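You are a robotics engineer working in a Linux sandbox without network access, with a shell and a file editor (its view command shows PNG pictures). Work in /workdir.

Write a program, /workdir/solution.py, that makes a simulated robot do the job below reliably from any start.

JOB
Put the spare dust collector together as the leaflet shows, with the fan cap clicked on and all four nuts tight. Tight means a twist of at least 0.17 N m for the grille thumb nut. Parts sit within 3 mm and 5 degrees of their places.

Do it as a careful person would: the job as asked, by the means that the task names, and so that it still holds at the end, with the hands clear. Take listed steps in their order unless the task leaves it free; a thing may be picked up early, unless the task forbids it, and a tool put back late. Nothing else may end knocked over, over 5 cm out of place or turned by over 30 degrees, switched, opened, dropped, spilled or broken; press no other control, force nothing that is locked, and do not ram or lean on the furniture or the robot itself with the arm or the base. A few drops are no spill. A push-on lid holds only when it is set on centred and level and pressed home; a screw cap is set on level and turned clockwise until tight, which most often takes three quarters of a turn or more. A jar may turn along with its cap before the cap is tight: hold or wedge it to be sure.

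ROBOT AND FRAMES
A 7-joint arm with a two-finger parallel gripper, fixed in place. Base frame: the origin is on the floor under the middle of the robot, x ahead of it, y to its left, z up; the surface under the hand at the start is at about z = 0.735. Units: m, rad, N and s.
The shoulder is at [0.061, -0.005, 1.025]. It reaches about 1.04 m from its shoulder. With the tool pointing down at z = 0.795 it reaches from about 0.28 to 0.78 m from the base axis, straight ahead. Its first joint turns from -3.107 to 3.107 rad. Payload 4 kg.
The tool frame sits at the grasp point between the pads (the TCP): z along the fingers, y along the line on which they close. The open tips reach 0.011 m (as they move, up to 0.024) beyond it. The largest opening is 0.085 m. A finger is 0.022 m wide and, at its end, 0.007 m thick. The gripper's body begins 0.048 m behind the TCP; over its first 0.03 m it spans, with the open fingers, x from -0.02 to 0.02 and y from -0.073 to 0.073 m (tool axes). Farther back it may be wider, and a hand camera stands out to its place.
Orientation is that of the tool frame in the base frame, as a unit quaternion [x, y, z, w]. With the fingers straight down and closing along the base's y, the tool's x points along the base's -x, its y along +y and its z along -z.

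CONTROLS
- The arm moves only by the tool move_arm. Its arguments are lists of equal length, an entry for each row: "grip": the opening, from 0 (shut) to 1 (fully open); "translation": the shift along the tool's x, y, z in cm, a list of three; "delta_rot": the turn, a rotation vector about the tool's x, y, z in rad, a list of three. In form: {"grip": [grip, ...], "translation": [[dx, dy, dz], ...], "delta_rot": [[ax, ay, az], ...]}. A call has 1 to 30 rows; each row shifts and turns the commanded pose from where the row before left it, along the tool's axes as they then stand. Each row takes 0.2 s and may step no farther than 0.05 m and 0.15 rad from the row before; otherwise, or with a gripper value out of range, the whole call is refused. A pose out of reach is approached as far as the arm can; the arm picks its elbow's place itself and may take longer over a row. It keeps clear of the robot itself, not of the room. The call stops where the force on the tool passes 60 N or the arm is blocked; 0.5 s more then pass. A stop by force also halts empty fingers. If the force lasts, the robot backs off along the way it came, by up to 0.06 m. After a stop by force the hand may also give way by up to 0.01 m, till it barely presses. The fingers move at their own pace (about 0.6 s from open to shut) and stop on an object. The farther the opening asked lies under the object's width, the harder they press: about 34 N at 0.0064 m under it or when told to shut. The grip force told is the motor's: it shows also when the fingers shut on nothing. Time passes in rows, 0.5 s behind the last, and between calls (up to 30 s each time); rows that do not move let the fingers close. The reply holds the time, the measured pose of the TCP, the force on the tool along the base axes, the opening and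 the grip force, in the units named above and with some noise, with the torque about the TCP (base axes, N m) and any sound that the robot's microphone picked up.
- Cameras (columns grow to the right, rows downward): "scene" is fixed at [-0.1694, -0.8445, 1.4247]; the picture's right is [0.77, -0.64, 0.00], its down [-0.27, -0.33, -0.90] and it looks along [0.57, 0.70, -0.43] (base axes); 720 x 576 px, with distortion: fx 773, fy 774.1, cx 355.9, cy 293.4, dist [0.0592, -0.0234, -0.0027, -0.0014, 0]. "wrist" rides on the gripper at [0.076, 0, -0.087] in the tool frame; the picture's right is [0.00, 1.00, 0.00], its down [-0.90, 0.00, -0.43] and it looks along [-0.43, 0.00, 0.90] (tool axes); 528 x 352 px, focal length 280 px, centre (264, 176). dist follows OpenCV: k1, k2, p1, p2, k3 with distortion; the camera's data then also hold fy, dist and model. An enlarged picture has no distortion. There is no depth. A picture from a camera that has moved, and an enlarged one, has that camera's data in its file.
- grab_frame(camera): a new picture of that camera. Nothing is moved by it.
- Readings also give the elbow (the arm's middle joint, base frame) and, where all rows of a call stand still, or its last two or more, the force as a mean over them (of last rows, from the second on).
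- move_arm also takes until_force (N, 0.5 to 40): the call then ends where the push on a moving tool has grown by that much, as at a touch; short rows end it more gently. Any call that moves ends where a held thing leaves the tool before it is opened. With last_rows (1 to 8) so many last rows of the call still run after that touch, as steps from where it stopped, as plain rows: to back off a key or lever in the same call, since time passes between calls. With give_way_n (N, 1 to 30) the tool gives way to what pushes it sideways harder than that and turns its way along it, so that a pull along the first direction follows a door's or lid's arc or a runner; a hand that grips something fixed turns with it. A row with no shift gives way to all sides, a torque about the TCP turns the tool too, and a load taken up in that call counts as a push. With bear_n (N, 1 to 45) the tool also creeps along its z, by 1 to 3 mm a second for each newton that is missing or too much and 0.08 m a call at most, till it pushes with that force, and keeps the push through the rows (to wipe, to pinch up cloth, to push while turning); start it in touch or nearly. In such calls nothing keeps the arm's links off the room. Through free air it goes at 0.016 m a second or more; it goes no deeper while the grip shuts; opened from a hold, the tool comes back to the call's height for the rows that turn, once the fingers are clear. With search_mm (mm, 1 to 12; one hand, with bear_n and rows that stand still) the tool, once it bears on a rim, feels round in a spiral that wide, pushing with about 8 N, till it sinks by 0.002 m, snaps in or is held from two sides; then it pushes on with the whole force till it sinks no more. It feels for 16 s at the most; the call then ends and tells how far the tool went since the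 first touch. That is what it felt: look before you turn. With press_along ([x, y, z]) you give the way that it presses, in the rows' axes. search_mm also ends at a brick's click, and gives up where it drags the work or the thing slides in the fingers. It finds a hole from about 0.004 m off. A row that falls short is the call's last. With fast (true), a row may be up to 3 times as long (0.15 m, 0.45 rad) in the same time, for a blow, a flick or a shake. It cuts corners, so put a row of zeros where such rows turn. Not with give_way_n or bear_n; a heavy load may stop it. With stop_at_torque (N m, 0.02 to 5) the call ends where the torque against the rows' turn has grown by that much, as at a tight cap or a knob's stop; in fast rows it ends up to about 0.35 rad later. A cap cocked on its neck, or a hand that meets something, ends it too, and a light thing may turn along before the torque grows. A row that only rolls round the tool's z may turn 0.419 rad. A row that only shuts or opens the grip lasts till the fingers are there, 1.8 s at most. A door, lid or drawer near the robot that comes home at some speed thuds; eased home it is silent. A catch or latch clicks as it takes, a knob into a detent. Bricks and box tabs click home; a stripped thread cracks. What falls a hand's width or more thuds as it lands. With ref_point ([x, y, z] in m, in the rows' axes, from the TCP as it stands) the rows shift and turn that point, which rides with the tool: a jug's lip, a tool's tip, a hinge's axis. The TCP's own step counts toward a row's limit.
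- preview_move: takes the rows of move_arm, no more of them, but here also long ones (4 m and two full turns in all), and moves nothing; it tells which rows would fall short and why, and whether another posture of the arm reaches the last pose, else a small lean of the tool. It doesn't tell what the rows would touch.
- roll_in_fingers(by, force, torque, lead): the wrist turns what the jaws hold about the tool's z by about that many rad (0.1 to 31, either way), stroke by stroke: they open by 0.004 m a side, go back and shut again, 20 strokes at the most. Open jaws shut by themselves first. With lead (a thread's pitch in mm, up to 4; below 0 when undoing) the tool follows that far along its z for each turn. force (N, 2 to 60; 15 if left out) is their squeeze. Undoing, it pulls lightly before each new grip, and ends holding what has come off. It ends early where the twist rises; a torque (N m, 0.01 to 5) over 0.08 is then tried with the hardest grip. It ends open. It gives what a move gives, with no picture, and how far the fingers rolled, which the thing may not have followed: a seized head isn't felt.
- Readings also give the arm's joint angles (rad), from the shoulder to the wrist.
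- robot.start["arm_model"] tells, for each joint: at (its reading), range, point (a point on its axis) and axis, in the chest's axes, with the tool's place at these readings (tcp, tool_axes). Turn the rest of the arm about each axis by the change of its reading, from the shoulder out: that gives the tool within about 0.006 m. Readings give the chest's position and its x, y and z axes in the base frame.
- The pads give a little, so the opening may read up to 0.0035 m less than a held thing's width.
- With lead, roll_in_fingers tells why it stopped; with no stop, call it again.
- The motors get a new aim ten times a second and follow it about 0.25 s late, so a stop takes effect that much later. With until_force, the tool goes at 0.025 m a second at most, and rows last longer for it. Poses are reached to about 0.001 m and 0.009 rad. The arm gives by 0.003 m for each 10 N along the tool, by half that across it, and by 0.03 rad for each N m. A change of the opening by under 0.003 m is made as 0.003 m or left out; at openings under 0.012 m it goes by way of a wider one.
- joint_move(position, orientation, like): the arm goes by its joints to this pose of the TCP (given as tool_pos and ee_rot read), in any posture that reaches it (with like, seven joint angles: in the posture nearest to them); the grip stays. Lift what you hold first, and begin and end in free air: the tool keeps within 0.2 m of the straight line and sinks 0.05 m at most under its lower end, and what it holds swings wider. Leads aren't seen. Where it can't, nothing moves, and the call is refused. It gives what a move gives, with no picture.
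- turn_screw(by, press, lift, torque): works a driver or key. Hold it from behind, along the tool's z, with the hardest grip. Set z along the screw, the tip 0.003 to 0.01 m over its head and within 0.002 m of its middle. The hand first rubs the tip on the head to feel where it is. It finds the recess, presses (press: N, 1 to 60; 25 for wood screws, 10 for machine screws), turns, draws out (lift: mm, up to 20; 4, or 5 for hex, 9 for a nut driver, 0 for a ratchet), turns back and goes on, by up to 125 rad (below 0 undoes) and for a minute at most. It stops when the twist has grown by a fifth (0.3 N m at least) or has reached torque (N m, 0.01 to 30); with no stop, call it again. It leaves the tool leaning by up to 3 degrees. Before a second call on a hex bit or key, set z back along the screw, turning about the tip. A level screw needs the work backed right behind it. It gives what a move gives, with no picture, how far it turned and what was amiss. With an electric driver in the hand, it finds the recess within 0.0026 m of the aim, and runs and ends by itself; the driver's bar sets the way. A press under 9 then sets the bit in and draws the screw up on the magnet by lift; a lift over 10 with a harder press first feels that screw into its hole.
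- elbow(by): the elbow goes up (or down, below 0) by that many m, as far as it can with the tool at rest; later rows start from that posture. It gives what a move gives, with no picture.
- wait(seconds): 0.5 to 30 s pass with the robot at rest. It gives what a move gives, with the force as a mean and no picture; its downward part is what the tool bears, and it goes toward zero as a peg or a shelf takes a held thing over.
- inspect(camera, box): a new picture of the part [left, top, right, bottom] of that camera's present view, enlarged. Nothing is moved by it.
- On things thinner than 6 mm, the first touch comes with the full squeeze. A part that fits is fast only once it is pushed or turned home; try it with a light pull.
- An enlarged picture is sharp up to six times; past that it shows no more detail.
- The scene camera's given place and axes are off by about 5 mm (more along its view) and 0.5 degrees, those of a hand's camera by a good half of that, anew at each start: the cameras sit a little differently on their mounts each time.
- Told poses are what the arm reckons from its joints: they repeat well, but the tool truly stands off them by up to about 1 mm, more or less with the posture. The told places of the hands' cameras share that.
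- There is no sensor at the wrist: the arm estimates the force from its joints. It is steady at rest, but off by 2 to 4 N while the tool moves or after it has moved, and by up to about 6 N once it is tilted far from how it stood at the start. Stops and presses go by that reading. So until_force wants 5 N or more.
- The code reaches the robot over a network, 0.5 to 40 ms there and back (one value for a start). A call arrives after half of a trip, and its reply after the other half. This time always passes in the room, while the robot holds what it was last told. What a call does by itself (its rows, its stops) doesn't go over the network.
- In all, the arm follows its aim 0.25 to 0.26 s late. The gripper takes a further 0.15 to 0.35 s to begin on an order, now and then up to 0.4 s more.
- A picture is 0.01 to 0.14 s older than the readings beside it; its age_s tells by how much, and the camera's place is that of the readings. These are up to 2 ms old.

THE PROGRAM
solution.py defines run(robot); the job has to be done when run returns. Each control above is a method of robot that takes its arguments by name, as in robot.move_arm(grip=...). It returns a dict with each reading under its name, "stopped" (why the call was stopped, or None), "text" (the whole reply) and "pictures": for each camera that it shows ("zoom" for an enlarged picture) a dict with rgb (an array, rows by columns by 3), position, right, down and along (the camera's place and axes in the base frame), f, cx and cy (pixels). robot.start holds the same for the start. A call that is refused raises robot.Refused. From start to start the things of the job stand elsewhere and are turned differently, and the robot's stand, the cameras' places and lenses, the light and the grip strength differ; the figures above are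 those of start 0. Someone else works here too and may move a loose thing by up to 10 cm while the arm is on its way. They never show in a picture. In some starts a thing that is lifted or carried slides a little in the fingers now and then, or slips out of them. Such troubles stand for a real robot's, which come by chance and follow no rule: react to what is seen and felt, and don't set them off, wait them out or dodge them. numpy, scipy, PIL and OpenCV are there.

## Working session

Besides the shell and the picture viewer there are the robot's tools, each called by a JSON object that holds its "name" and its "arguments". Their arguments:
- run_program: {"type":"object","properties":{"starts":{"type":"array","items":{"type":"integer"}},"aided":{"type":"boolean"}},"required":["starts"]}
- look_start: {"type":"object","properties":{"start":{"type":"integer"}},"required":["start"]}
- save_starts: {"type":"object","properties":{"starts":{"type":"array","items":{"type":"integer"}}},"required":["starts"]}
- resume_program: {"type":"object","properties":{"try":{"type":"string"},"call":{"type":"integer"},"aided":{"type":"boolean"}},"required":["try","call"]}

Start 0 reads:
t: 0.0
tool_pos: [0.4283, 0.2242, 1.074]
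ee_rot: [0.0, 1.0, 0.001, 0.001]
wrist_force: [0.0, 0.0, 0.0]
moment: [0.0, 0.0, 0.0]
width: 0.0852
finger_force: 0.0
joint angles: [0.201, 0.328, -0.49, 1.412, 0.154, 1.436, 2.452]
elbow: [0.191, 0.0201, 1.424]
chest position: [0.0, -0.0, 1.0249]
chest axes: [[1.0, -0.0004, 0.0], [0.0004, 1.0, 0.0], [0.0, 0.0, 1.0]]
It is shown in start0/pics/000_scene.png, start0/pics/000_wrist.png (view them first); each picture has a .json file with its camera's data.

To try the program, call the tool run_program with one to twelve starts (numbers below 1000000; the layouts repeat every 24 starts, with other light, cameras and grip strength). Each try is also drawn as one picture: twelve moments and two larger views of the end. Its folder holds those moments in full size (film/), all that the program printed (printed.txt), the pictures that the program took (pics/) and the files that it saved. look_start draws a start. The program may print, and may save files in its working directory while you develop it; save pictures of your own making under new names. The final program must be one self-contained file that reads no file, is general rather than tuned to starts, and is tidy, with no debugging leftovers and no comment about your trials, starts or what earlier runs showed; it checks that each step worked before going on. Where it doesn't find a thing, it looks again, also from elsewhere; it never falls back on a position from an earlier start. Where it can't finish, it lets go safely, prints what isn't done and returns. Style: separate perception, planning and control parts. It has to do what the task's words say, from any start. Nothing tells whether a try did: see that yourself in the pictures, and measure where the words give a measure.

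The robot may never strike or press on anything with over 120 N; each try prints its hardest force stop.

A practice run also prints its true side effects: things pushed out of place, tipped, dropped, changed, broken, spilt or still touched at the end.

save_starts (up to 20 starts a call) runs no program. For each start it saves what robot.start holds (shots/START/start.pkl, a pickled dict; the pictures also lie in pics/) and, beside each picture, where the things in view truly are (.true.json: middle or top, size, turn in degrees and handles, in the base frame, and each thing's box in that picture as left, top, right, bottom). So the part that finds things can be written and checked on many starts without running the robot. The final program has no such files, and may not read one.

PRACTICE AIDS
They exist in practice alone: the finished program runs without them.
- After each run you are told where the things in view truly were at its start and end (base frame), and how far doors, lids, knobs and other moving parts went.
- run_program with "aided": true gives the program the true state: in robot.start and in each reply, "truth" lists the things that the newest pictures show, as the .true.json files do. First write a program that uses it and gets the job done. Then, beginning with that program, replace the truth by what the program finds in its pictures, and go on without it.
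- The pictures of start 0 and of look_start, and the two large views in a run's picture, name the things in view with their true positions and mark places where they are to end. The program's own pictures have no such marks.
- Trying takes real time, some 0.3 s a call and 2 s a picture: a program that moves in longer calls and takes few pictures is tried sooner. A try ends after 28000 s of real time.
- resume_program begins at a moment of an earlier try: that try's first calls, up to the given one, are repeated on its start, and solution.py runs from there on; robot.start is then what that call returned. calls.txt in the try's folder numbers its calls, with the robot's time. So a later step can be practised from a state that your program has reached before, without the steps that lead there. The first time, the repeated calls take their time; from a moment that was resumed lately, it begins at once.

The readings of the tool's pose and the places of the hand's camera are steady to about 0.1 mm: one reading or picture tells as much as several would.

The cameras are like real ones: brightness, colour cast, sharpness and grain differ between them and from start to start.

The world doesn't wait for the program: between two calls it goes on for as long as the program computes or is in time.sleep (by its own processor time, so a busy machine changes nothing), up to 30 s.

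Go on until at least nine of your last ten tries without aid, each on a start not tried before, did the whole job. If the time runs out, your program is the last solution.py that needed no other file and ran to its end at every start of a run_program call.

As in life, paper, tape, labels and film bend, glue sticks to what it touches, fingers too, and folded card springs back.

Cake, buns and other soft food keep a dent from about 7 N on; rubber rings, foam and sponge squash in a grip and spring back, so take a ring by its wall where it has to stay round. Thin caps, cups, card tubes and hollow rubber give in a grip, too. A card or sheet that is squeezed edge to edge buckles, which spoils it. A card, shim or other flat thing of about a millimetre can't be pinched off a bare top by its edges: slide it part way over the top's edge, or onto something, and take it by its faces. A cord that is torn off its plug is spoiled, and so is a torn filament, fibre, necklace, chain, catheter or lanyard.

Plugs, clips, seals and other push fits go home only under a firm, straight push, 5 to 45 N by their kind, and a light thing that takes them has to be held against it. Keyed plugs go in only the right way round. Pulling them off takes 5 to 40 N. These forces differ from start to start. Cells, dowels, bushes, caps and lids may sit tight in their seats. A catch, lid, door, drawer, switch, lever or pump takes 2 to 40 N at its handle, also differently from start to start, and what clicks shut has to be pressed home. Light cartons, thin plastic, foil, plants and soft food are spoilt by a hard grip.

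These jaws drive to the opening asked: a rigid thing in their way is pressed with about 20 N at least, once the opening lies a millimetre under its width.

```bash
cd /workdir; ls -laR . | head -50; cat start0/pics/*.json; nproc; free -g; python3 -c "import cv2, scipy, numpy; print(cv2.__version__, scipy.__version__, numpy.__version__)"; python3 --version
```

```text
.:
total 16
drwxr-xr-x  4 agent agent 4096 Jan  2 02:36 .
drwxr-xr-x 22 root  root  4096 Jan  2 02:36 ..
drwxr-xr-x  2 agent agent 4096 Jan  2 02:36 pics
drwxr-xr-x  3 agent agent 4096 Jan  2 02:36 start0

./pics:
total 8
drwxr-xr-x 2 agent agent 4096 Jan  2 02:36 .
drwxr-xr-x 4 agent agent 4096 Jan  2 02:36 ..

./start0:
total 12
drwxr-xr-x 3 agent agent 4096 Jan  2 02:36 .
drwxr-xr-x 4 agent agent 4096 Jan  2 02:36 ..
drwxr-xr-x 2 agent agent 4096 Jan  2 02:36 pics

./start0/pics:
total 860
drwxr-xr-x 2 agent agent   4096 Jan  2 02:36 .
drwxr-xr-x 3 agent agent   4096 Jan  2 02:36 ..
-rw-r--r-- 1 agent agent    276 Jan  1  1970 000_scene.json
-rw-r--r-- 1 agent agent 586269 Jan  1  1970 000_scene.png
-rw-r--r-- 1 agent agent    195 Jan  1  1970 000_wrist.json
-rw-r--r-- 1 agent agent 270615 Jan  1  1970 000_wrist.png
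{"position": [-0.1694, -0.8445, 1.4247], "right": [0.7709, -0.6369, 0.0], "down": [-0.274, -0.3316, -0.9028], "along": [0.575, 0.696, -0.4301], "f": 773.0, "cx": 355.9, "cy": 293.4, "fy": 774.1, "dist": [0.0592, -0.0234, -0.0027, -0.0014, 0], "model": "radial", "age_s": 0.09}{"position": [0.3519, 0.2242, 1.1596], "right": [0.0016, 1.0, 0.0011], "down": [0.9027, -0.0018, 0.4301], "along": [0.4301, 0.0003, -0.9027], "f": 279.5, "cx": 264.0, "cy": 176.0, "age_s": 0.095}2
               total        used        free      shared  buff/cache   available
Mem:               3           0           3           0           0           3
Swap:              0           0           0
4.12.0 1.16.1 2.3.5
Python 3.13.15
```

View /workdir/start0/pics/000_scene.png

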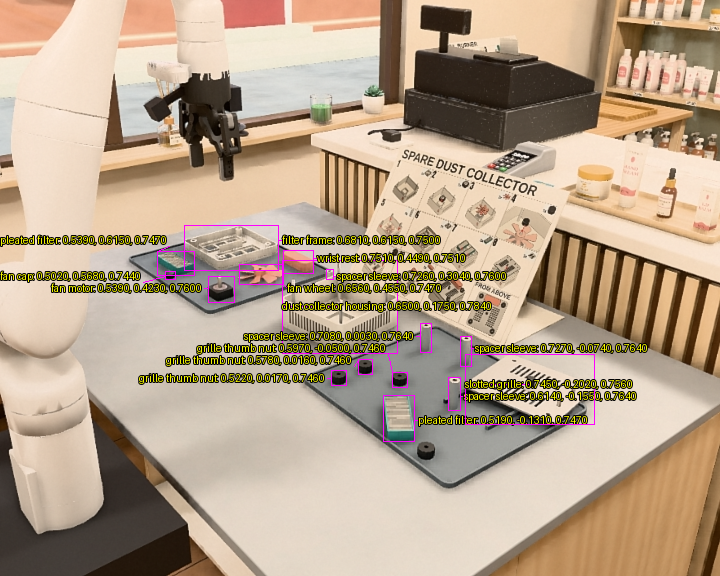

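View /workdir/start0/pics/000_wrist.png

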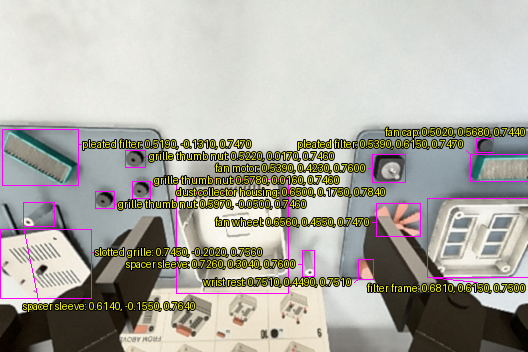

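{"name": "save_starts", "arguments": {"starts": [0,1,2,3,4,5,6,7,8,9,10,11]}}

```text
shots/0: start.pkl, pics/000_scene.true.json, pics/000_wrist.true.json
shots/1: start.pkl, pics/000_scene.true.json, pics/000_wrist.true.json
shots/2: start.pkl, pics/000_scene.true.json, pics/000_wrist.true.json
shots/3: start.pkl, pics/000_scene.true.json, pics/000_wrist.true.json
shots/4: start.pkl, pics/000_scene.true.json, pics/000_wrist.true.json
shots/5: start.pkl, pics/000_scene.true.json, pics/000_wrist.true.json
shots/6: start.pkl, pics/000_scene.true.json, pics/000_wrist.true.json
shots/7: start.pkl, pics/000_scene.true.json, pics/000_wrist.true.json
shots/8: start.pkl, pics/000_scene.true.json, pics/000_wrist.true.json
shots/9: start.pkl, pics/000_scene.true.json, pics/000_wrist.true.json
shots/10: start.pkl, pics/000_scene.true.json, pics/000_wrist.true.json
shots/11: start.pkl, pics/000_scene.true.json, pics/000_wrist.true.json
```

```bash
cd /workdir; ls -R shots | head -30; cat shots/0/pics/*.true.json
```

```text
shots:
0
1
10
11
2
3
4
5
6
7
8
9

shots/0:
pics
start.pkl

shots/0/pics:
000_scene.json
000_scene.png
000_scene.true.json
000_wrist.json
000_wrist.png
000_wrist.true.json

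shots/1:
pics
start.pkl

{"time_s": 0.0, "things": [{"name": "dust collector housing", "centre": [0.65, 0.175, 0.784], "size": [0.16, 0.16, 0.099], "yaw": -173.0, "tilt": 0, "foot_top_z": [0.735, 0.834], "box": [282, 260, 397, 353]}, {"name": "fan motor", "centre": [0.539, 0.423, 0.76], "size": [0.04, 0.04, 0.043], "yaw": -89.0, "tilt": 0, "foot_top_z": [0.739, 0.782], "box": [208, 276, 234, 302]}, {"name": "fan wheel", "centre": [0.656, 0.455, 0.747], "size": [0.096, 0.096, 0.017], "yaw": -35.0, "tilt": 0, "foot_top_z": [0.739, 0.756], "box": [239, 264, 283, 284]}, {"name": "spacer sleeve", "centre": [0.708, 0.003, 0.764], "size": [0.016, 0.016, 0.05], "yaw": 108.0, "tilt": 0, "foot_top_z": [0.739, 0.789], "box": [420, 323, 431, 352]}, {"name": "spacer sleeve", "centre": [0.727, -0.074, 0.764], "size": [0.016, 0.016, 0.05], "yaw": 99.0, "tilt": 0, "foot_top_z": [0.739, 0.789], "box": [460, 336, 471, 366]}, {"name": "spacer sleeve", "centre": [0.726, 0.304, 0.76], "size": [0.016, 0.016, 0.05], "yaw": 115.0, "tilt": 0, "foot_top_z": [0.735, 0.785], "box": [326, 269, 333, 279]}, {"name": "spacer sleeve", "centre": [0.614, -0.155, 0.764], "size": [0.016, 0.016, 0.05], "yaw": 71.0, "tilt": 0, "foot_top_z": [0.739, 0.789], "box": [448, 377, 460, 410]}, {"name": "filter frame", "centre": [0.681, 0.615, 0.75], "size": [0.16, 0.16, 0.023], "yaw": -89.0, "tilt": 0, "foot_top_z": [0.739, 0.762], "box": [184, 225, 278, 270]}, {"name": "pleated filter", "centre": [0.539, 0.615, 0.747], "size": [0.04, 0.096, 0.017], "yaw": 1.0, "tilt": 0, "foot_top_z": [0.739, 0.756], "box": [157, 251, 194, 275]}, {"name": "pleated filter", "centre": [0.519, -0.131, 0.747], "size": [0.04, 0.096, 0.017], "yaw": -38.0, "tilt": 0, "foot_top_z": [0.739, 0.756], "box": [383, 395, 414, 441]}, {"name": "slotted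 grille", "centre": [0.745, -0.202, 0.756], "size": [0.16, 0.16, 0.018], "yaw": -169.0, "tilt": 4, "foot_top_z": [0.739, 0.772], "box": [465, 354, 594, 424]}, {"name": "wrist rest", "centre": [0.751, 0.449, 0.751], "size": [0.084, 0.03, 0.024], "yaw": -89.0, "tilt": 0, "foot_top_z": [0.739, 0.763], "box": [283, 250, 313, 273]}, {"name": "fan cap", "centre": [0.502, 0.568, 0.744], "size": [0.019, 0.019, 0.01], "yaw": 144.0, "tilt": 0, "foot_top_z": [0.739, 0.749], "box": [165, 271, 175, 279]}, {"name": "grille thumb nut", "centre": [0.578, 0.016, 0.746], "size": [0.025, 0.025, 0.014], "yaw": -92.0, "tilt": 0, "foot_top_z": [0.739, 0.753], "box": [358, 359, 372, 374]}, {"name": "grille thumb nut", "centre": [0.597, -0.05, 0.746], "size": [0.025, 0.025, 0.014], "yaw": 73.0, "tilt": 0, "foot_top_z": [0.739, 0.753], "box": [392, 372, 407, 387]}, {"name": "grille thumb nut", "centre": [0.522, 0.017, 0.746], "size": [0.025, 0.025, 0.014], "yaw": -92.0, "tilt": 0, "foot_top_z": [0.739, 0.753], "box": [331, 370, 346, 385]}]}{"time_s": 0.0, "things": [{"name": "dust collector housing", "centre": [0.65, 0.175, 0.784], "size": [0.16, 0.16, 0.099], "yaw": -173.0, "tilt": 0, "foot_top_z": [0.735, 0.834], "box": [176, 179, 288, 293]}, {"name": "fan motor", "centre": [0.539, 0.423, 0.76], "size": [0.04, 0.04, 0.043], "yaw": -89.0, "tilt": 0, "foot_top_z": [0.739, 0.782], "box": [372, 154, 405, 182]}, {"name": "fan wheel", "centre": [0.656, 0.455, 0.747], "size": [0.096, 0.096, 0.017], "yaw": -35.0, "tilt": 0, "foot_top_z": [0.739, 0.756], "box": [376, 203, 420, 236]}, {"name": "spacer sleeve", "centre": [0.708, 0.003, 0.764], "size": [0.016, 0.016, 0.05], "yaw": 108.0, "tilt": 0, "foot_top_z": [0.739, 0.789]}, {"name": "spacer sleeve", "centre": [0.727, -0.074, 0.764], "size": [0.016, 0.016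, 0.05], "yaw": 99.0, "tilt": 0, "foot_top_z": [0.739, 0.789]}, {"name": "spacer sleeve", "centre": [0.726, 0.304, 0.76], "size": [0.016, 0.016, 0.05], "yaw": 115.0, "tilt": 0, "foot_top_z": [0.735, 0.785], "box": [302, 250, 314, 276]}, {"name": "spacer sleeve", "centre": [0.614, -0.155, 0.764], "size": [0.016, 0.016, 0.05], "yaw": 71.0, "tilt": 0, "foot_top_z": [0.739, 0.789], "box": [23, 202, 54, 226]}, {"name": "filter frame", "centre": [0.681, 0.615, 0.75], "size": [0.16, 0.16, 0.023], "yaw": -89.0, "tilt": 0, "foot_top_z": [0.739, 0.762], "box": [427, 198, 528, 277]}, {"name": "pleated filter", "centre": [0.539, 0.615, 0.747], "size": [0.04, 0.096, 0.017], "yaw": 1.0, "tilt": 0, "foot_top_z": [0.739, 0.756], "box": [470, 154, 528, 181]}, {"name": "pleated filter", "centre": [0.519, -0.131, 0.747], "size": [0.04, 0.096, 0.017], "yaw": -38.0, "tilt": 0, "foot_top_z": [0.739, 0.756], "box": [2, 129, 78, 185]}, {"name": "slotted grille", "centre": [0.745, -0.202, 0.756], "size": [0.16, 0.16, 0.018], "yaw": -169.0, "tilt": 4, "foot_top_z": [0.739, 0.772], "box": [0, 229, 91, 298]}, {"name": "wrist rest", "centre": [0.751, 0.449, 0.751], "size": [0.084, 0.03, 0.024], "yaw": -89.0, "tilt": 0, "foot_top_z": [0.739, 0.763], "box": [358, 259, 373, 279]}, {"name": "fan cap", "centre": [0.502, 0.568, 0.744], "size": [0.019, 0.019, 0.01], "yaw": 144.0, "tilt": 0, "foot_top_z": [0.739, 0.749], "box": [476, 138, 493, 152]}, {"name": "grille thumb nut", "centre": [0.578, 0.016, 0.746], "size": [0.025, 0.025, 0.014], "yaw": -92.0, "tilt": 0, "foot_top_z": [0.739, 0.753], "box": [132, 181, 150, 198]}, {"name": "grille thumb nut", "centre": [0.597, -0.05, 0.746], "size": [0.025, 0.025, 0.014], "yaw": 73.0, "tilt": 0, "foot_top_z": [0.739, 0.753], "box": [95, 191, 114, 208]}, {"name":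 "grille thumb nut", "centre": [0.522, 0.017, 0.746], "size": [0.025, 0.025, 0.014], "yaw": -92.0, "tilt": 0, "foot_top_z": [0.739, 0.753], "box": [125, 150, 145, 167]}]}
```

{"name": "save_starts", "arguments": {"starts": [12,13,14,15,16,17,18,19,20,21,22,23]}}

```text
shots/12: start.pkl, pics/000_scene.true.json, pics/000_wrist.true.json
shots/13: start.pkl, pics/000_scene.true.json, pics/000_wrist.true.json
shots/14: start.pkl, pics/000_scene.true.json, pics/000_wrist.true.json
shots/15: start.pkl, pics/000_scene.true.json, pics/000_wrist.true.json
shots/16: start.pkl, pics/000_scene.true.json, pics/000_wrist.true.json
shots/17: start.pkl, pics/000_scene.true.json, pics/000_wrist.true.json
shots/18: start.pkl, pics/000_scene.true.json, pics/000_wrist.true.json
shots/19: start.pkl, pics/000_scene.true.json, pics/000_wrist.true.json
shots/20: start.pkl, pics/000_scene.true.json, pics/000_wrist.true.json
shots/21: start.pkl, pics/000_scene.true.json, pics/000_wrist.true.json
shots/22: start.pkl, pics/000_scene.true.json, pics/000_wrist.true.json
shots/23: start.pkl, pics/000_scene.true.json, pics/000_wrist.true.json
```

```bash
cd /workdir; mkdir -p tools view; cat > tools/mont.py <<'E'
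import sys, cv2, numpy as np
def montage(ims, cols, scale=1.0):
    h=max(i.shape[0] for i in ims); w=max(i.shape[1] for i in ims)
    rows=(len(ims)+cols-1)//cols
    M=np.zeros((rows*h,cols*w,3),np.uint8)
    for k,i in enumerate(ims):
        if i.ndim==2: i=cv2.cvtColor(i,cv2.COLOR_GRAY2BGR)
        M[(k//cols)*h:(k//cols)*h+i.shape[0],(k%cols)*w:(k%cols)*w+i.shape[1]]=i
    if scale!=1: M=cv2.resize(M,None,fx=scale,fy=scale,interpolation=cv2.INTER_AREA if scale<1 else cv2.INTER_CUBIC)
    return M
if __name__=='__main__':
    out=sys.argv[1]; cols=int(sys.argv[2]); sc=float(sys.argv[3])
    cv2.imwrite(out,montage([cv2.imread(p) for p in sys.argv[4:]],cols,sc))
E
python3 tools/mont.py view/m.png 3 0.9 shots/{1,2,3,4,5,6}/pics/000_scene.png
python3 - <<'E'
import pickle
s=pickle.load(open('/workdir/shots/0/start.pkl','rb'))
for k,v in s.items():
    if k=='pictures':
        for c,p in v.items(): print(c,{a:(b if a!='rgb' else b.shape) for a,b in p.items()})
    else: print(k,':',v)
E
```

```text
stopped : None
text : t: 0.0
tool_pos: [0.4283, 0.2242, 1.074]
ee_rot: [0.0, 1.0, 0.001, 0.001]
wrist_force: [0.0, 0.0, 0.0]
moment: [0.0, 0.0, 0.0]
width: 0.0852
finger_force: 0.0
joint angles: [0.201, 0.328, -0.49, 1.412, 0.154, 1.436, 2.452]
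elbow: [0.191, 0.0201, 1.424]
chest position: [0.0, -0.0, 1.0249]
chest axes: [[1.0, -0.0004, 0.0], [0.0004, 1.0, 0.0], [0.0, 0.0, 1.0]]
t : 0.0
tool_pos : [0.4283, 0.2242, 1.074]
ee_rot : [0.0, 1.0, 0.001, 0.001]
wrist_force : [0.0, 0.0, 0.0]
moment : [0.0, 0.0, 0.0]
width : 0.0852
finger_force : 0.0
joint angles : [0.201, 0.328, -0.49, 1.412, 0.154, 1.436, 2.452]
elbow : [0.191, 0.0201, 1.424]
chest position : [0.0, -0.0, 1.0249]
chest axes : [[1.0, -0.0004, 0.0], [0.0004, 1.0, 0.0], [0.0, 0.0, 1.0]]
scene {'position': array([-0.1694, -0.8445,  1.4247]), 'right': array([ 0.7709, -0.6369,  0.    ]), 'down': array([-0.274 , -0.3316, -0.9028]), 'along': array([ 0.575 ,  0.696 , -0.4301]), 'f': 773.0, 'cx': 355.9, 'cy': 293.4, 'fy': 774.1, 'dist': array([ 0.0592, -0.0234, -0.0027, -0.0014,  0.    ]), 'model': 'radial', 'age_s': 0.09, 'rgb': (576, 720, 3)}
wrist {'position': array([0.3519, 0.2242, 1.1596]), 'right': array([0.0016, 1.    , 0.0011]), 'down': array([ 0.9027, -0.0018,  0.4301]), 'along': array([ 4.301e-01,  3.000e-04, -9.027e-01]), 'f': 279.5, 'cx': 264.0, 'cy': 176.0, 'age_s': 0.095, 'rgb': (352, 528, 3)}
arm_model : {'at': [0.20054, 0.32847, -0.49026, 1.41284, 0.15341, 1.43658, 2.45254], 'range': [[-3.05433, 3.05433], [-2.19911, 2.19911], [-3.05433, 3.05433], [0.03491, 2.53073], [-3.05433, 3.05433], [-2.04204, 2.04204], [-3.05433, 3.05433]], 'point': [[0.06, 0.0, -0.1284], [0.0611, -0.0053, 0.0], [0.1288, 0.002, 0.1991], [0.1914, 0.0205, 0.3992], [0.347, 0.1567, 0.3727], [0.428, 0.2236, 0.3587], [0.4281, 0.224, 0.1912]], 'axis': [[0.0, 0.0, 1.0], [-0.1991, 0.98, 0.0], [-0.3161, -0.0642, -0.9465], [-0.6124, 0.7758, 0.1519], [-0.7653, -0.63, 0.1321], [-0.6355, 0.7721, 0.0005], [-0.0011, -0.0015, 1.0]], 'slides': [False, False, False, False, False, False, False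], 'tcp': [0.4282, 0.2242, 0.0492], 'tool_axes': [[-1.0, 0.0004, -0.0011], [0.0004, 1.0, 0.0015], [0.0011, 0.0015, -1.0]]}
```

View /workdir/view/m.png

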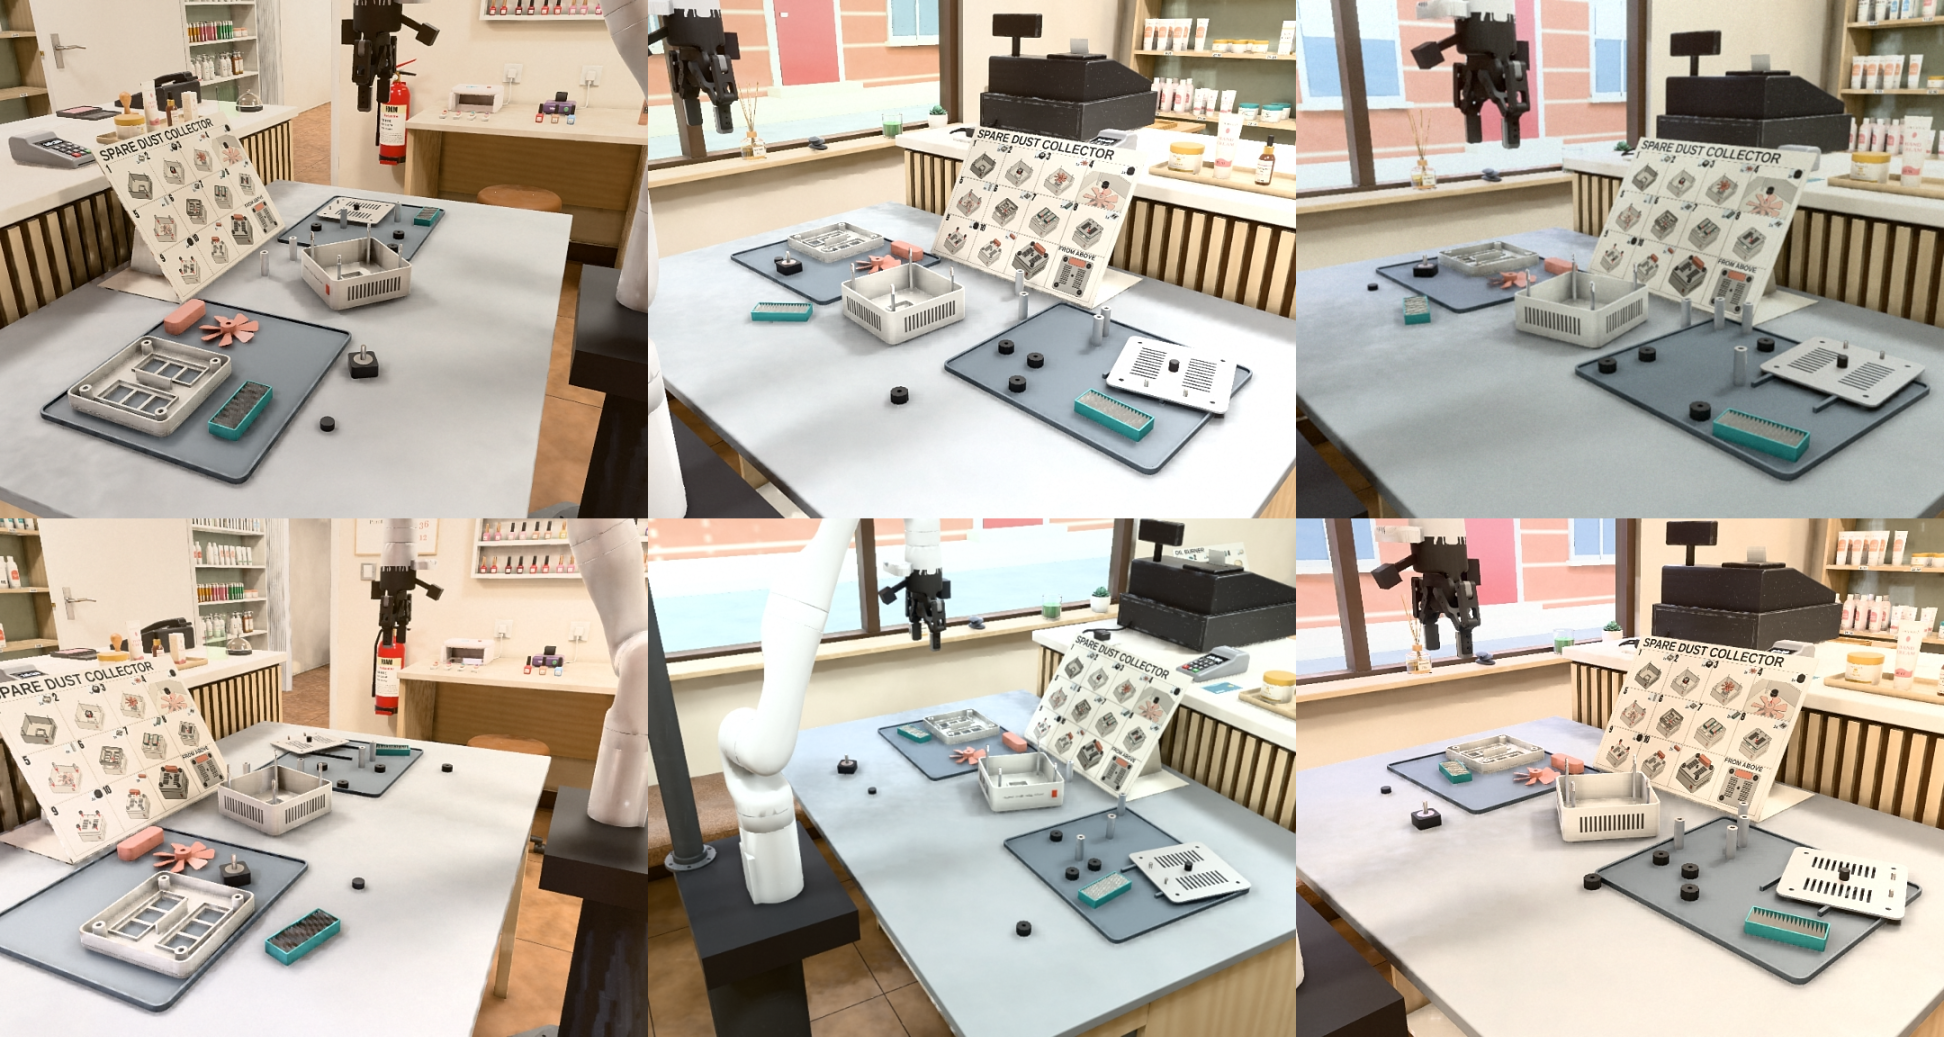

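```bash
cd /workdir; python3 - <<'E'
import json,pickle,collections
D=collections.defaultdict(list)
for s in range(24):
    st=pickle.load(open(f'shots/{s}/start.pkl','rb'))
    T={}
    for c in ('scene','wrist'):
        for t in json.load(open(f'shots/{s}/pics/000_{c}.true.json'))['things']:
            T[(t['name'],tuple(t['centre']))]=t
    print(s,st['tool_pos'],st['ee_rot'],st['pictures']['scene']['position'],len(T), st['chest position'], st['arm_model']['point'][1], round(st['pictures']['wrist']['f'],1), st['pictures']['wrist'].get('dist'))
    for k,t in T.items(): D[k[0]].append((s,t))
import numpy as np
for n,l in D.items():
    c=np.array([t['centre'] for s,t in l]); 
    print(n,len(l),c.min(0),c.max(0),set(tuple(t['size']) for s,t in l),set(t['tilt'] for s,t in l))
    if n not in('spacer sleeve','grille thumb nut','fan cap'): print('   yaw',[int(t['yaw']) for s,t in l])
for n in ('dust collector housing','slotted grille','filter frame'):
    print(n,[tuple(t['centre']) for s,t in D[n]])
E
```

```text
0 [0.4283, 0.2242, 1.074] [0.0, 1.0, 0.001, 0.001] [-0.1694 -0.8445  1.4247] 16 [0.0, -0.0, 1.0249] [0.0611, -0.0053, 0.0] 279.5 None
1 [0.5261, 0.1355, 1.0817] [0.001, 1.0, 0.0, 0.0] [0.2077 1.072  1.2419] 16 [0.0001, -0.0, 1.025] [0.0592, -0.0053, 0.0] 279.5 None
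2 [0.3364, 0.3119, 1.0836] [0.0, 1.0, 0.0, 0.0] [-0.0822 -0.6013  1.2273] 16 [-0.0, 0.0001, 1.0248] [0.064, -0.0036, 0.0] 279.5 None
3 [0.4493, 0.0991, 1.0458] [0.001, 1.0, 0.0, 0.0] [-0.0332 -0.6938  1.1217] 16 [0.0001, 0.0, 1.0248] [0.0574, -0.0047, 0.0] 279.5 None
4 [0.5344, -0.0979, 1.0293] [0.001, 1.0, 0.0, 0.0] [0.1469 1.0911 1.1662] 16 [-0.0001, -0.0, 1.0248] [0.0612, -0.0052, 0.0] 279.5 None
5 [0.4815, 0.2513, 1.0727] [0.001, 1.0, 0.0, 0.0] [-0.1353 -1.0604  1.4706] 16 [0.0, -0.0001, 1.0248] [0.0616, -0.0051, 0.0] 279.5 None
6 [0.423, 0.1792, 1.0471] [0.001, 1.0, 0.0, 0.0] [-0.0858 -0.7262  1.2162] 16 [0.0, -0.0, 1.0248] [0.0599, -0.0054, 0.0] 279.5 None
7 [0.3963, 0.2687, 0.992] [0.001, 1.0, 0.0, 0.0] [ 0.0176 -0.7303  1.1937] 16 [-0.0, 0.0002, 1.025] [0.0625, -0.0048, 0.0] 279.5 None
8 [0.3408, -0.3632, 1.0272] [0.001, 1.0, 0.0, 0.0] [ 0.2084 -0.9953  1.275 ] 16 [-0.0, -0.0002, 1.0249] [0.0558, -0.0033, 0.0] 279.5 None
9 [0.3589, -0.287, 1.0388] [0.0, 1.0, 0.0, 0.0] [0.0597 0.8247 1.0963] 16 [-0.0, -0.0, 1.0248] [0.0566, -0.0042, 0.0] 279.5 None
10 [0.3356, 0.3144, 1.0126] [0.0, 1.0, 0.001, 0.001] [ 0.1484 -0.7156  1.2836] 16 [0.0001, -0.0001, 1.0246] [0.064, -0.0035, 0.0] 279.5 None
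11 [0.4799, 0.2546, 1.0523] [0.001, 1.0, 0.0, 0.0] [-0.0432 -0.6317  1.1884] 16 [0.0, 0.0, 1.0249] [0.0616, -0.0051, 0.0] 279.5 None
12 [0.5245, -0.0821, 1.0198] [0.001, 1.0, 0.0, 0.0] [-0.1231 -0.6239  1.1262] 16 [0.0, -0.0001, 1.0249] [0.0617, -0.0051, 0.0] 279.5 None
13 [0.361, 0.2849, 1.0009] [0.001, 1.0, 0.0, 0.0] [0.1824 1.0638 1.2372] 16 [-0.0001, 0.0001, 1.0249] [0.0634, -0.0042, 0.0] 279.5 None
14 [0.4857, 0.2445, 1.0163] [0.0, 1.0, 0.0, 0.001] [0.1229 1.0113 1.2384] 16 [0.0001, -0.0, 1.0246] [0.0613, -0.0052, 0.0] 279.5 None
15 [0.5163, 0.0435, 1.0263] [0.001, 1.0, 0.0, 0.0] [0.1524 1.0215 1.2232] 16 [0.0001, 0.0001, 1.0249] [0.0571, -0.0045, 0.0] 279.5 None
16 [0.4434, 0.3139, 1.0596] [0.001, 1.0, 0.0, 0.0] [ 0.1102 -0.5701  1.2488] 16 [0.0001, 0.0002, 1.0249] [0.0632, -0.0043, 0.0] 279.5 None
17 [0.5424, 0.0353, 1.0156] [0.001, 1.0, 0.0, 0.0] [-0.1752 -0.6038  1.2118] 16 [0.0001, 0.0002, 1.0247] [0.0577, -0.0048, 0.0] 279.5 None
18 [0.4495, -0.0968, 1.0362] [0.001, 1.0, 0.0, 0.0] [ 0.3275 -0.72    1.2361] 16 [-0.0001, 0.0001, 1.0248] [0.0613, -0.0052, 0.0] 279.5 None
19 [0.4472, 0.16, 1.0673] [0.0, 1.0, 0.0, 0.001] [0.1752 0.9199 1.2566] 16 [-0.0001, 0.0, 1.0248] [0.059, -0.0053, 0.0] 279.5 None
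20 [0.4722, 0.0041, 1.0768] [-0.001, 1.0, -0.001, 0.0] [ 0.1732 -0.6213  1.297 ] 16 [0.0001, -0.0001, 1.0247] [0.0643, -0.0032, 0.0] 279.5 None
21 [0.4823, 0.0048, 1.0557] [0.0, 1.0, 0.0, 0.001] [0.1891 1.0184 1.21  ] 16 [0.0001, 0.0, 1.0248] [0.0641, 0.0035, 0.0] 279.5 None
22 [0.441, 0.1311, 1.0113] [0.0, 1.0, 0.001, 0.001] [-0.0191 -0.5799  1.2908] 16 [0.0001, 0.0001, 1.0249] [0.0588, -0.0052, 0.0] 279.5 None
23 [0.5295, 0.1535, 0.9863] [0.001, 1.0, 0.0, 0.001] [-0.0847  0.8794  1.1023] 16 [0.0002, -0.0001, 1.0247] [0.0594, -0.0053, 0.0] 279.5 None
dust collector housing 24 [ 0.524 -0.068  0.784] [0.711 0.351 0.784] {(0.16, 0.16, 0.099)} {0}
   yaw [-173, 137, 174, -164, -16, -17, 146, -89, 13, 139, -42, -96, 20, -1, -174, 132, -38, 118, 164, 2, -153, -116, 2, -22]
fan motor 24 [0.338 0.155 0.757] [0.6   0.565 0.76 ] {(0.04, 0.04, 0.043)} {0}
   yaw [-89, 31, -1, -45, -43, -126, -7, 1, 1, -90, -92, -82, 15, -90, 156, -94, 112, 180, 112, -81, -85, -77, -21, 17]
fan wheel 24 [0.625 0.179 0.747] [0.729 0.581 0.748] {(0.096, 0.096, 0.017)} {0}
   yaw [-35, -90, -90, 174, -90, -101, -90, -90, -90, -90, -92, 14, 83, -90, -90, -172, -90, -90, 104, -56, -49, -90, -90, -90]
spacer sleeve 96 [ 0.577 -0.334  0.76 ] [0.81  0.304 0.764] {(0.016, 0.016, 0.05)} {0}
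filter frame 24 [0.58  0.348 0.75 ] [0.738 0.748 0.75 ] {(0.16, 0.16, 0.023)} {0}
   yaw [-89, -90, -90, -90, -178, -90, -90, -90, -90, 72, -92, -90, -90, -90, -90, -90, 0, -90, -86, -90, -90, -90, -90, -4]
pleated filter 48 [ 0.354 -0.487  0.743] [0.603 0.684 0.747] {(0.04, 0.096, 0.017)} {0}
   yaw [1, -38, 0, 0, -139, 0, 157, 13, 162, 113, 15, -80, -13, -158, 0, -5, -166, 67, -172, 0, 147, 0, 150, -179, 9, -11, 0, -17, 0, 8, 140, 125, -155, 1, 171, 0, 4, 154, 4, 0, 178, -162, 30, -1, 6, -44, 83, 2]
slotted grille 24 [ 0.664 -0.479  0.754] [ 0.791 -0.078  0.756] {(0.16, 0.16, 0.018)} {0, 4}
   yaw [-169, -90, 107, -86, -120, 79, -157, -95, 95, -47, -97, 179, 67, -90, -8, -90, -90, -147, 87, -90, 160, -90, -90, 161]
wrist rest 24 [0.744 0.182 0.751] [0.813 0.582 0.751] {(0.084, 0.03, 0.024)} {0}
   yaw [-89, -90, -90, -90, -90, -90, -90, -90, -90, -90, -92, -90, -90, -90, -90, -90, -90, -90, -86, -90, -90, -90, -90, -90]
fan cap 24 [0.342 0.151 0.74 ] [0.598 0.568 0.744] {(0.019, 0.019, 0.01)} {0}
grille thumb nut 72 [ 0.382 -0.381  0.742] [0.774 0.152 0.746] {(0.025, 0.025, 0.014)} {0}
dust collector housing [(0.65, 0.175, 0.784), (0.555, 0.133, 0.784), (0.567, 0.168, 0.784), (0.618, 0.128, 0.784), (0.645, 0.245, 0.784), (0.638, 0.111, 0.784), (0.643, 0.079, 0.784), (0.58, 0.161, 0.784), (0.55, -0.068, 0.784), (0.711, 0.004, 0.784), (0.588, 0.104, 0.784), (0.604, 0.233, 0.784), (0.62, 0.219, 0.784), (0.647, 0.129, 0.784), (0.596, 0.111, 0.784), (0.538, 0.157, 0.784), (0.551, 0.261, 0.784), (0.524, 0.077, 0.784), (0.709, 0.129, 0.784), (0.623, 0.065, 0.784), (0.621, 0.351, 0.784), (0.616, 0.079, 0.784), (0.543, 0.247, 0.784), (0.595, 0.108, 0.784)]
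slotted grille [(0.745, -0.202, 0.756), (0.695, -0.248, 0.756), (0.706, -0.272, 0.756), (0.752, -0.255, 0.756), (0.782, -0.172, 0.754), (0.732, -0.315, 0.756), (0.728, -0.322, 0.756), (0.664, -0.271, 0.756), (0.765, -0.479, 0.756), (0.791, -0.435, 0.756), (0.752, -0.254, 0.756), (0.753, -0.215, 0.756), (0.781, -0.228, 0.754), (0.695, -0.248, 0.756), (0.725, -0.316, 0.756), (0.695, -0.248, 0.756), (0.695, -0.148, 0.756), (0.732, -0.294, 0.756), (0.788, -0.219, 0.756), (0.695, -0.348, 0.756), (0.741, -0.078, 0.756), (0.695, -0.298, 0.756), (0.689, -0.166, 0.756), (0.786, -0.31, 0.754)]
filter frame [(0.681, 0.615, 0.75), (0.695, 0.548, 0.75), (0.695, 0.548, 0.75), (0.695, 0.548, 0.75), (0.58, 0.628, 0.75), (0.695, 0.498, 0.75), (0.695, 0.498, 0.75), (0.695, 0.548, 0.75), (0.695, 0.348, 0.75), (0.726, 0.393, 0.75), (0.738, 0.5, 0.75), (0.695, 0.598, 0.75), (0.695, 0.598, 0.75), (0.695, 0.548, 0.75), (0.695, 0.498, 0.75), (0.695, 0.548, 0.75), (0.626, 0.636, 0.75), (0.695, 0.498, 0.75), (0.716, 0.535, 0.75), (0.695, 0.448, 0.75), (0.695, 0.748, 0.75), (0.695, 0.498, 0.75), (0.695, 0.648, 0.75), (0.615, 0.495, 0.75)]
```

```bash
cd /workdir; cat > solution.py <<'E'
import numpy as np
from scipy.spatial.transform import Rotation as R
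def run(robot):
    r=robot.inspect(camera='scene',box=[930//1,125,1150,320]) if False else None
    r=robot.inspect(camera='scene',box=[320,140,560,340])
    print(r['text'])
    for (x0,y0) in [(350,150),(440,160),(320,220),(420,235)]:
        robot.inspect(camera='scene',box=[x0,y0,x0+120,y0+96])
    r=robot.grab_frame(camera='wrist'); print(r['text'], r.keys())
    r=robot.move_arm(grip=[1],translation=[[0,0,0]],delta_rot=[[0,0,0]]); print(r['text'],r.keys(),r['pictures'].keys())
    r=robot.preview_move(grip=[1],translation=[[-30,0,0]],delta_rot=[[0,0,0]]); print(r['text'],r.keys())
E
```

```text
(no output)
```

{"name": "run_program", "arguments": {"starts": [2], "aided": true}}

```text
start 2: the program ran to its end; ended at 1 s after 8 calls; force stops 0; side effects: none; picture: runs/003_start2/film.png
truly, at the start (base frame, m): dust collector housing middle [0.567, 0.168, 0.784], turned 174.0 degrees; fan motor middle [0.537, 0.488, 0.76], turned -1.0 degrees; fan wheel middle [0.679, 0.379, 0.748], turned -90.0 degrees; spacer sleeve middle [0.705, 0.009, 0.76], turned 166.0 degrees; spacer sleeve middle [0.747, -0.13, 0.764], turned 175.0 degrees; spacer sleeve middle [0.781, 0.078, 0.76], turned -62.0 degrees; spacer sleeve middle [0.711, -0.139, 0.764], turned -32.0 degrees; filter frame middle [0.695, 0.548, 0.75], turned -90.0 degrees; pleated filter middle [0.42, 0.322, 0.743], turned -139.0 degrees; pleated filter middle [0.553, -0.265, 0.747], turned 0.0 degrees; slotted grille middle [0.706, -0.272, 0.756], turned 107.0 degrees; wrist rest middle [0.763, 0.382, 0.751], turned -90.0 degrees; fan cap middle [0.548, 0.547, 0.744], turned -149.0 degrees; grille thumb nut middle [0.593, -0.048, 0.746], turned -90.0 degrees; grille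 thumb nut middle [0.593, -0.106, 0.746], turned -90.0 degrees; grille thumb nut middle [0.392, -0.024, 0.742], turned 128.0 degrees
truly, at the end (base frame, m): dust collector housing middle [0.567, 0.168, 0.784], turned 174.0 degrees; fan motor middle [0.537, 0.488, 0.76], turned -1.0 degrees; fan wheel middle [0.679, 0.379, 0.748], turned -90.0 degrees; spacer sleeve middle [0.705, 0.009, 0.76], turned 166.0 degrees; spacer sleeve middle [0.747, -0.13, 0.764], turned 175.0 degrees; spacer sleeve middle [0.781, 0.078, 0.76], turned -62.0 degrees; spacer sleeve middle [0.711, -0.139, 0.764], turned -32.0 degrees; filter frame middle [0.695, 0.548, 0.75], turned -90.0 degrees; pleated filter middle [0.42, 0.322, 0.743], turned -139.0 degrees; pleated filter middle [0.553, -0.265, 0.747], turned 0.0 degrees; slotted grille middle [0.706, -0.272, 0.756], turned 107.0 degrees; wrist rest middle [0.763, 0.382, 0.751], turned -90.0 degrees; fan cap middle [0.548, 0.547, 0.744], turned -149.0 degrees; grille thumb nut middle [0.593, -0.048, 0.746], turned -90.0 degrees; grille thumb nut middle [0.593, -0.106, 0.746], turned -90.0 degrees; grille thumb nut middle [0.392, -0.024, 0.742], turned 128.0 degrees
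2.91 times; it has an f, cx and cy of its own
taken dict_keys(['stopped', 'text', 'taken', 'truth', 'pictures'])
t: 1.0
tool_pos: [0.3363, 0.3119, 1.0835]
ee_rot: [0.0, 1.0, 0.0, 0.0]
wrist_force: [-0.2, 0.1, 0.2]
mean force: [-0.15, 0.18, 0.16]
moment: [-0.02, -0.02, 0.0]
width: 0.0851
finger_force: 0.0
joint angles: [0.843, 0.251, 0.002, 1.445, 0.0, 1.445, 2.3]
elbow: [0.1342, 0.0749, 1.4318]
joints allow a turn about the tool's z of: [6.283, -0.873]
chest position: [-0.0, 0.0001, 1.0248]
chest axes: [[1.0, 0.0, 0.0], [0.0, 1.0, 0.0], [0.0, 0.0, 1.0]] dict_keys(['stopped', 'text', 't', 'tool_pos', 'ee_rot', 'wrist_force', 'mean force', 'moment', 'width', 'finger_force', 'joint angles', 'elbow', "joints allow a turn about the tool's z of", 'chest position', 'chest axes', 'truth', 'pictures']) dict_keys([])
would fall short: row 1 (row 1: joint 6 at its end (1 is at the shoulder); short by 0.023 m and 0.0 rad; no clear posture reaches the last pose from here; it does with the tool turned by [0.192, -0.192, 0.0] rad about the base axes) dict_keys(['stopped', 'text', 'would fall short', 'truth', 'pictures'])
```

```bash
cd /workdir; ls -R runs | head -40; cat runs/003_start2/printed.txt | head; cat runs/003_start2/calls.txt; cat runs/003_start2/pics/*1_zoom.json
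```

```text
runs:
003_start2

runs/003_start2:
calls.txt
film
film.png
pics
printed.txt
solution.py

runs/003_start2/film:
00_0s.png
01_0s.png
02_0s.png
03_0s.png
04_0s.png
05_0s.png
06_1s.png
07_1s.png
08_1s.png
09_1s.png
10_1s.png
11_1s.png

runs/003_start2/pics:
000_scene.json
000_scene.png
000_wrist.json
000_wrist.png
001_zoom.json
001_zoom.png
002_zoom.json
002_zoom.png
003_zoom.json
003_zoom.png
004_zoom.json
004_zoom.png
005_zoom.json
005_zoom.png
2.91 times; it has an f, cx and cy of its own
taken dict_keys(['stopped', 'text', 'taken', 'truth', 'pictures'])
t: 1.0
tool_pos: [0.3363, 0.3119, 1.0835]
ee_rot: [0.0, 1.0, 0.0, 0.0]
wrist_force: [-0.2, 0.1, 0.2]
mean force: [-0.15, 0.18, 0.16]
moment: [-0.02, -0.02, 0.0]
width: 0.0851
finger_force: 0.0
1 0.1 s inspect
2 0.1 s inspect
3 0.1 s inspect
4 0.2 s inspect
5 0.2 s inspect
6 0.2 s grab_frame
7 1.0 s move_arm
8 1.0 s preview_move
{"position": [-0.0822, -0.6013, 1.2273], "right": [0.6922, -0.7217, 0.0], "down": [-0.2661, -0.2552, -0.9295], "along": [0.6708, 0.6435, -0.3687], "f": 2021.6, "cx": 116.3, "cy": 443.2, "age_s": 0.043}
```

View /workdir/runs/003_start2/pics/001_zoom.png

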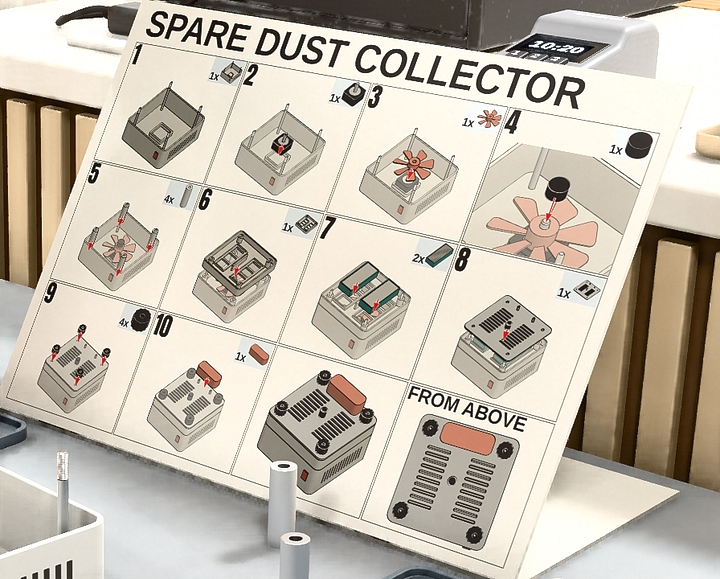

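```bash
cd /workdir; python3 tools/mont.py view/m.png 2 1.3 runs/003_start2/pics/00{2,3,4,5}_zoom.png
```

```text
(no output)
```

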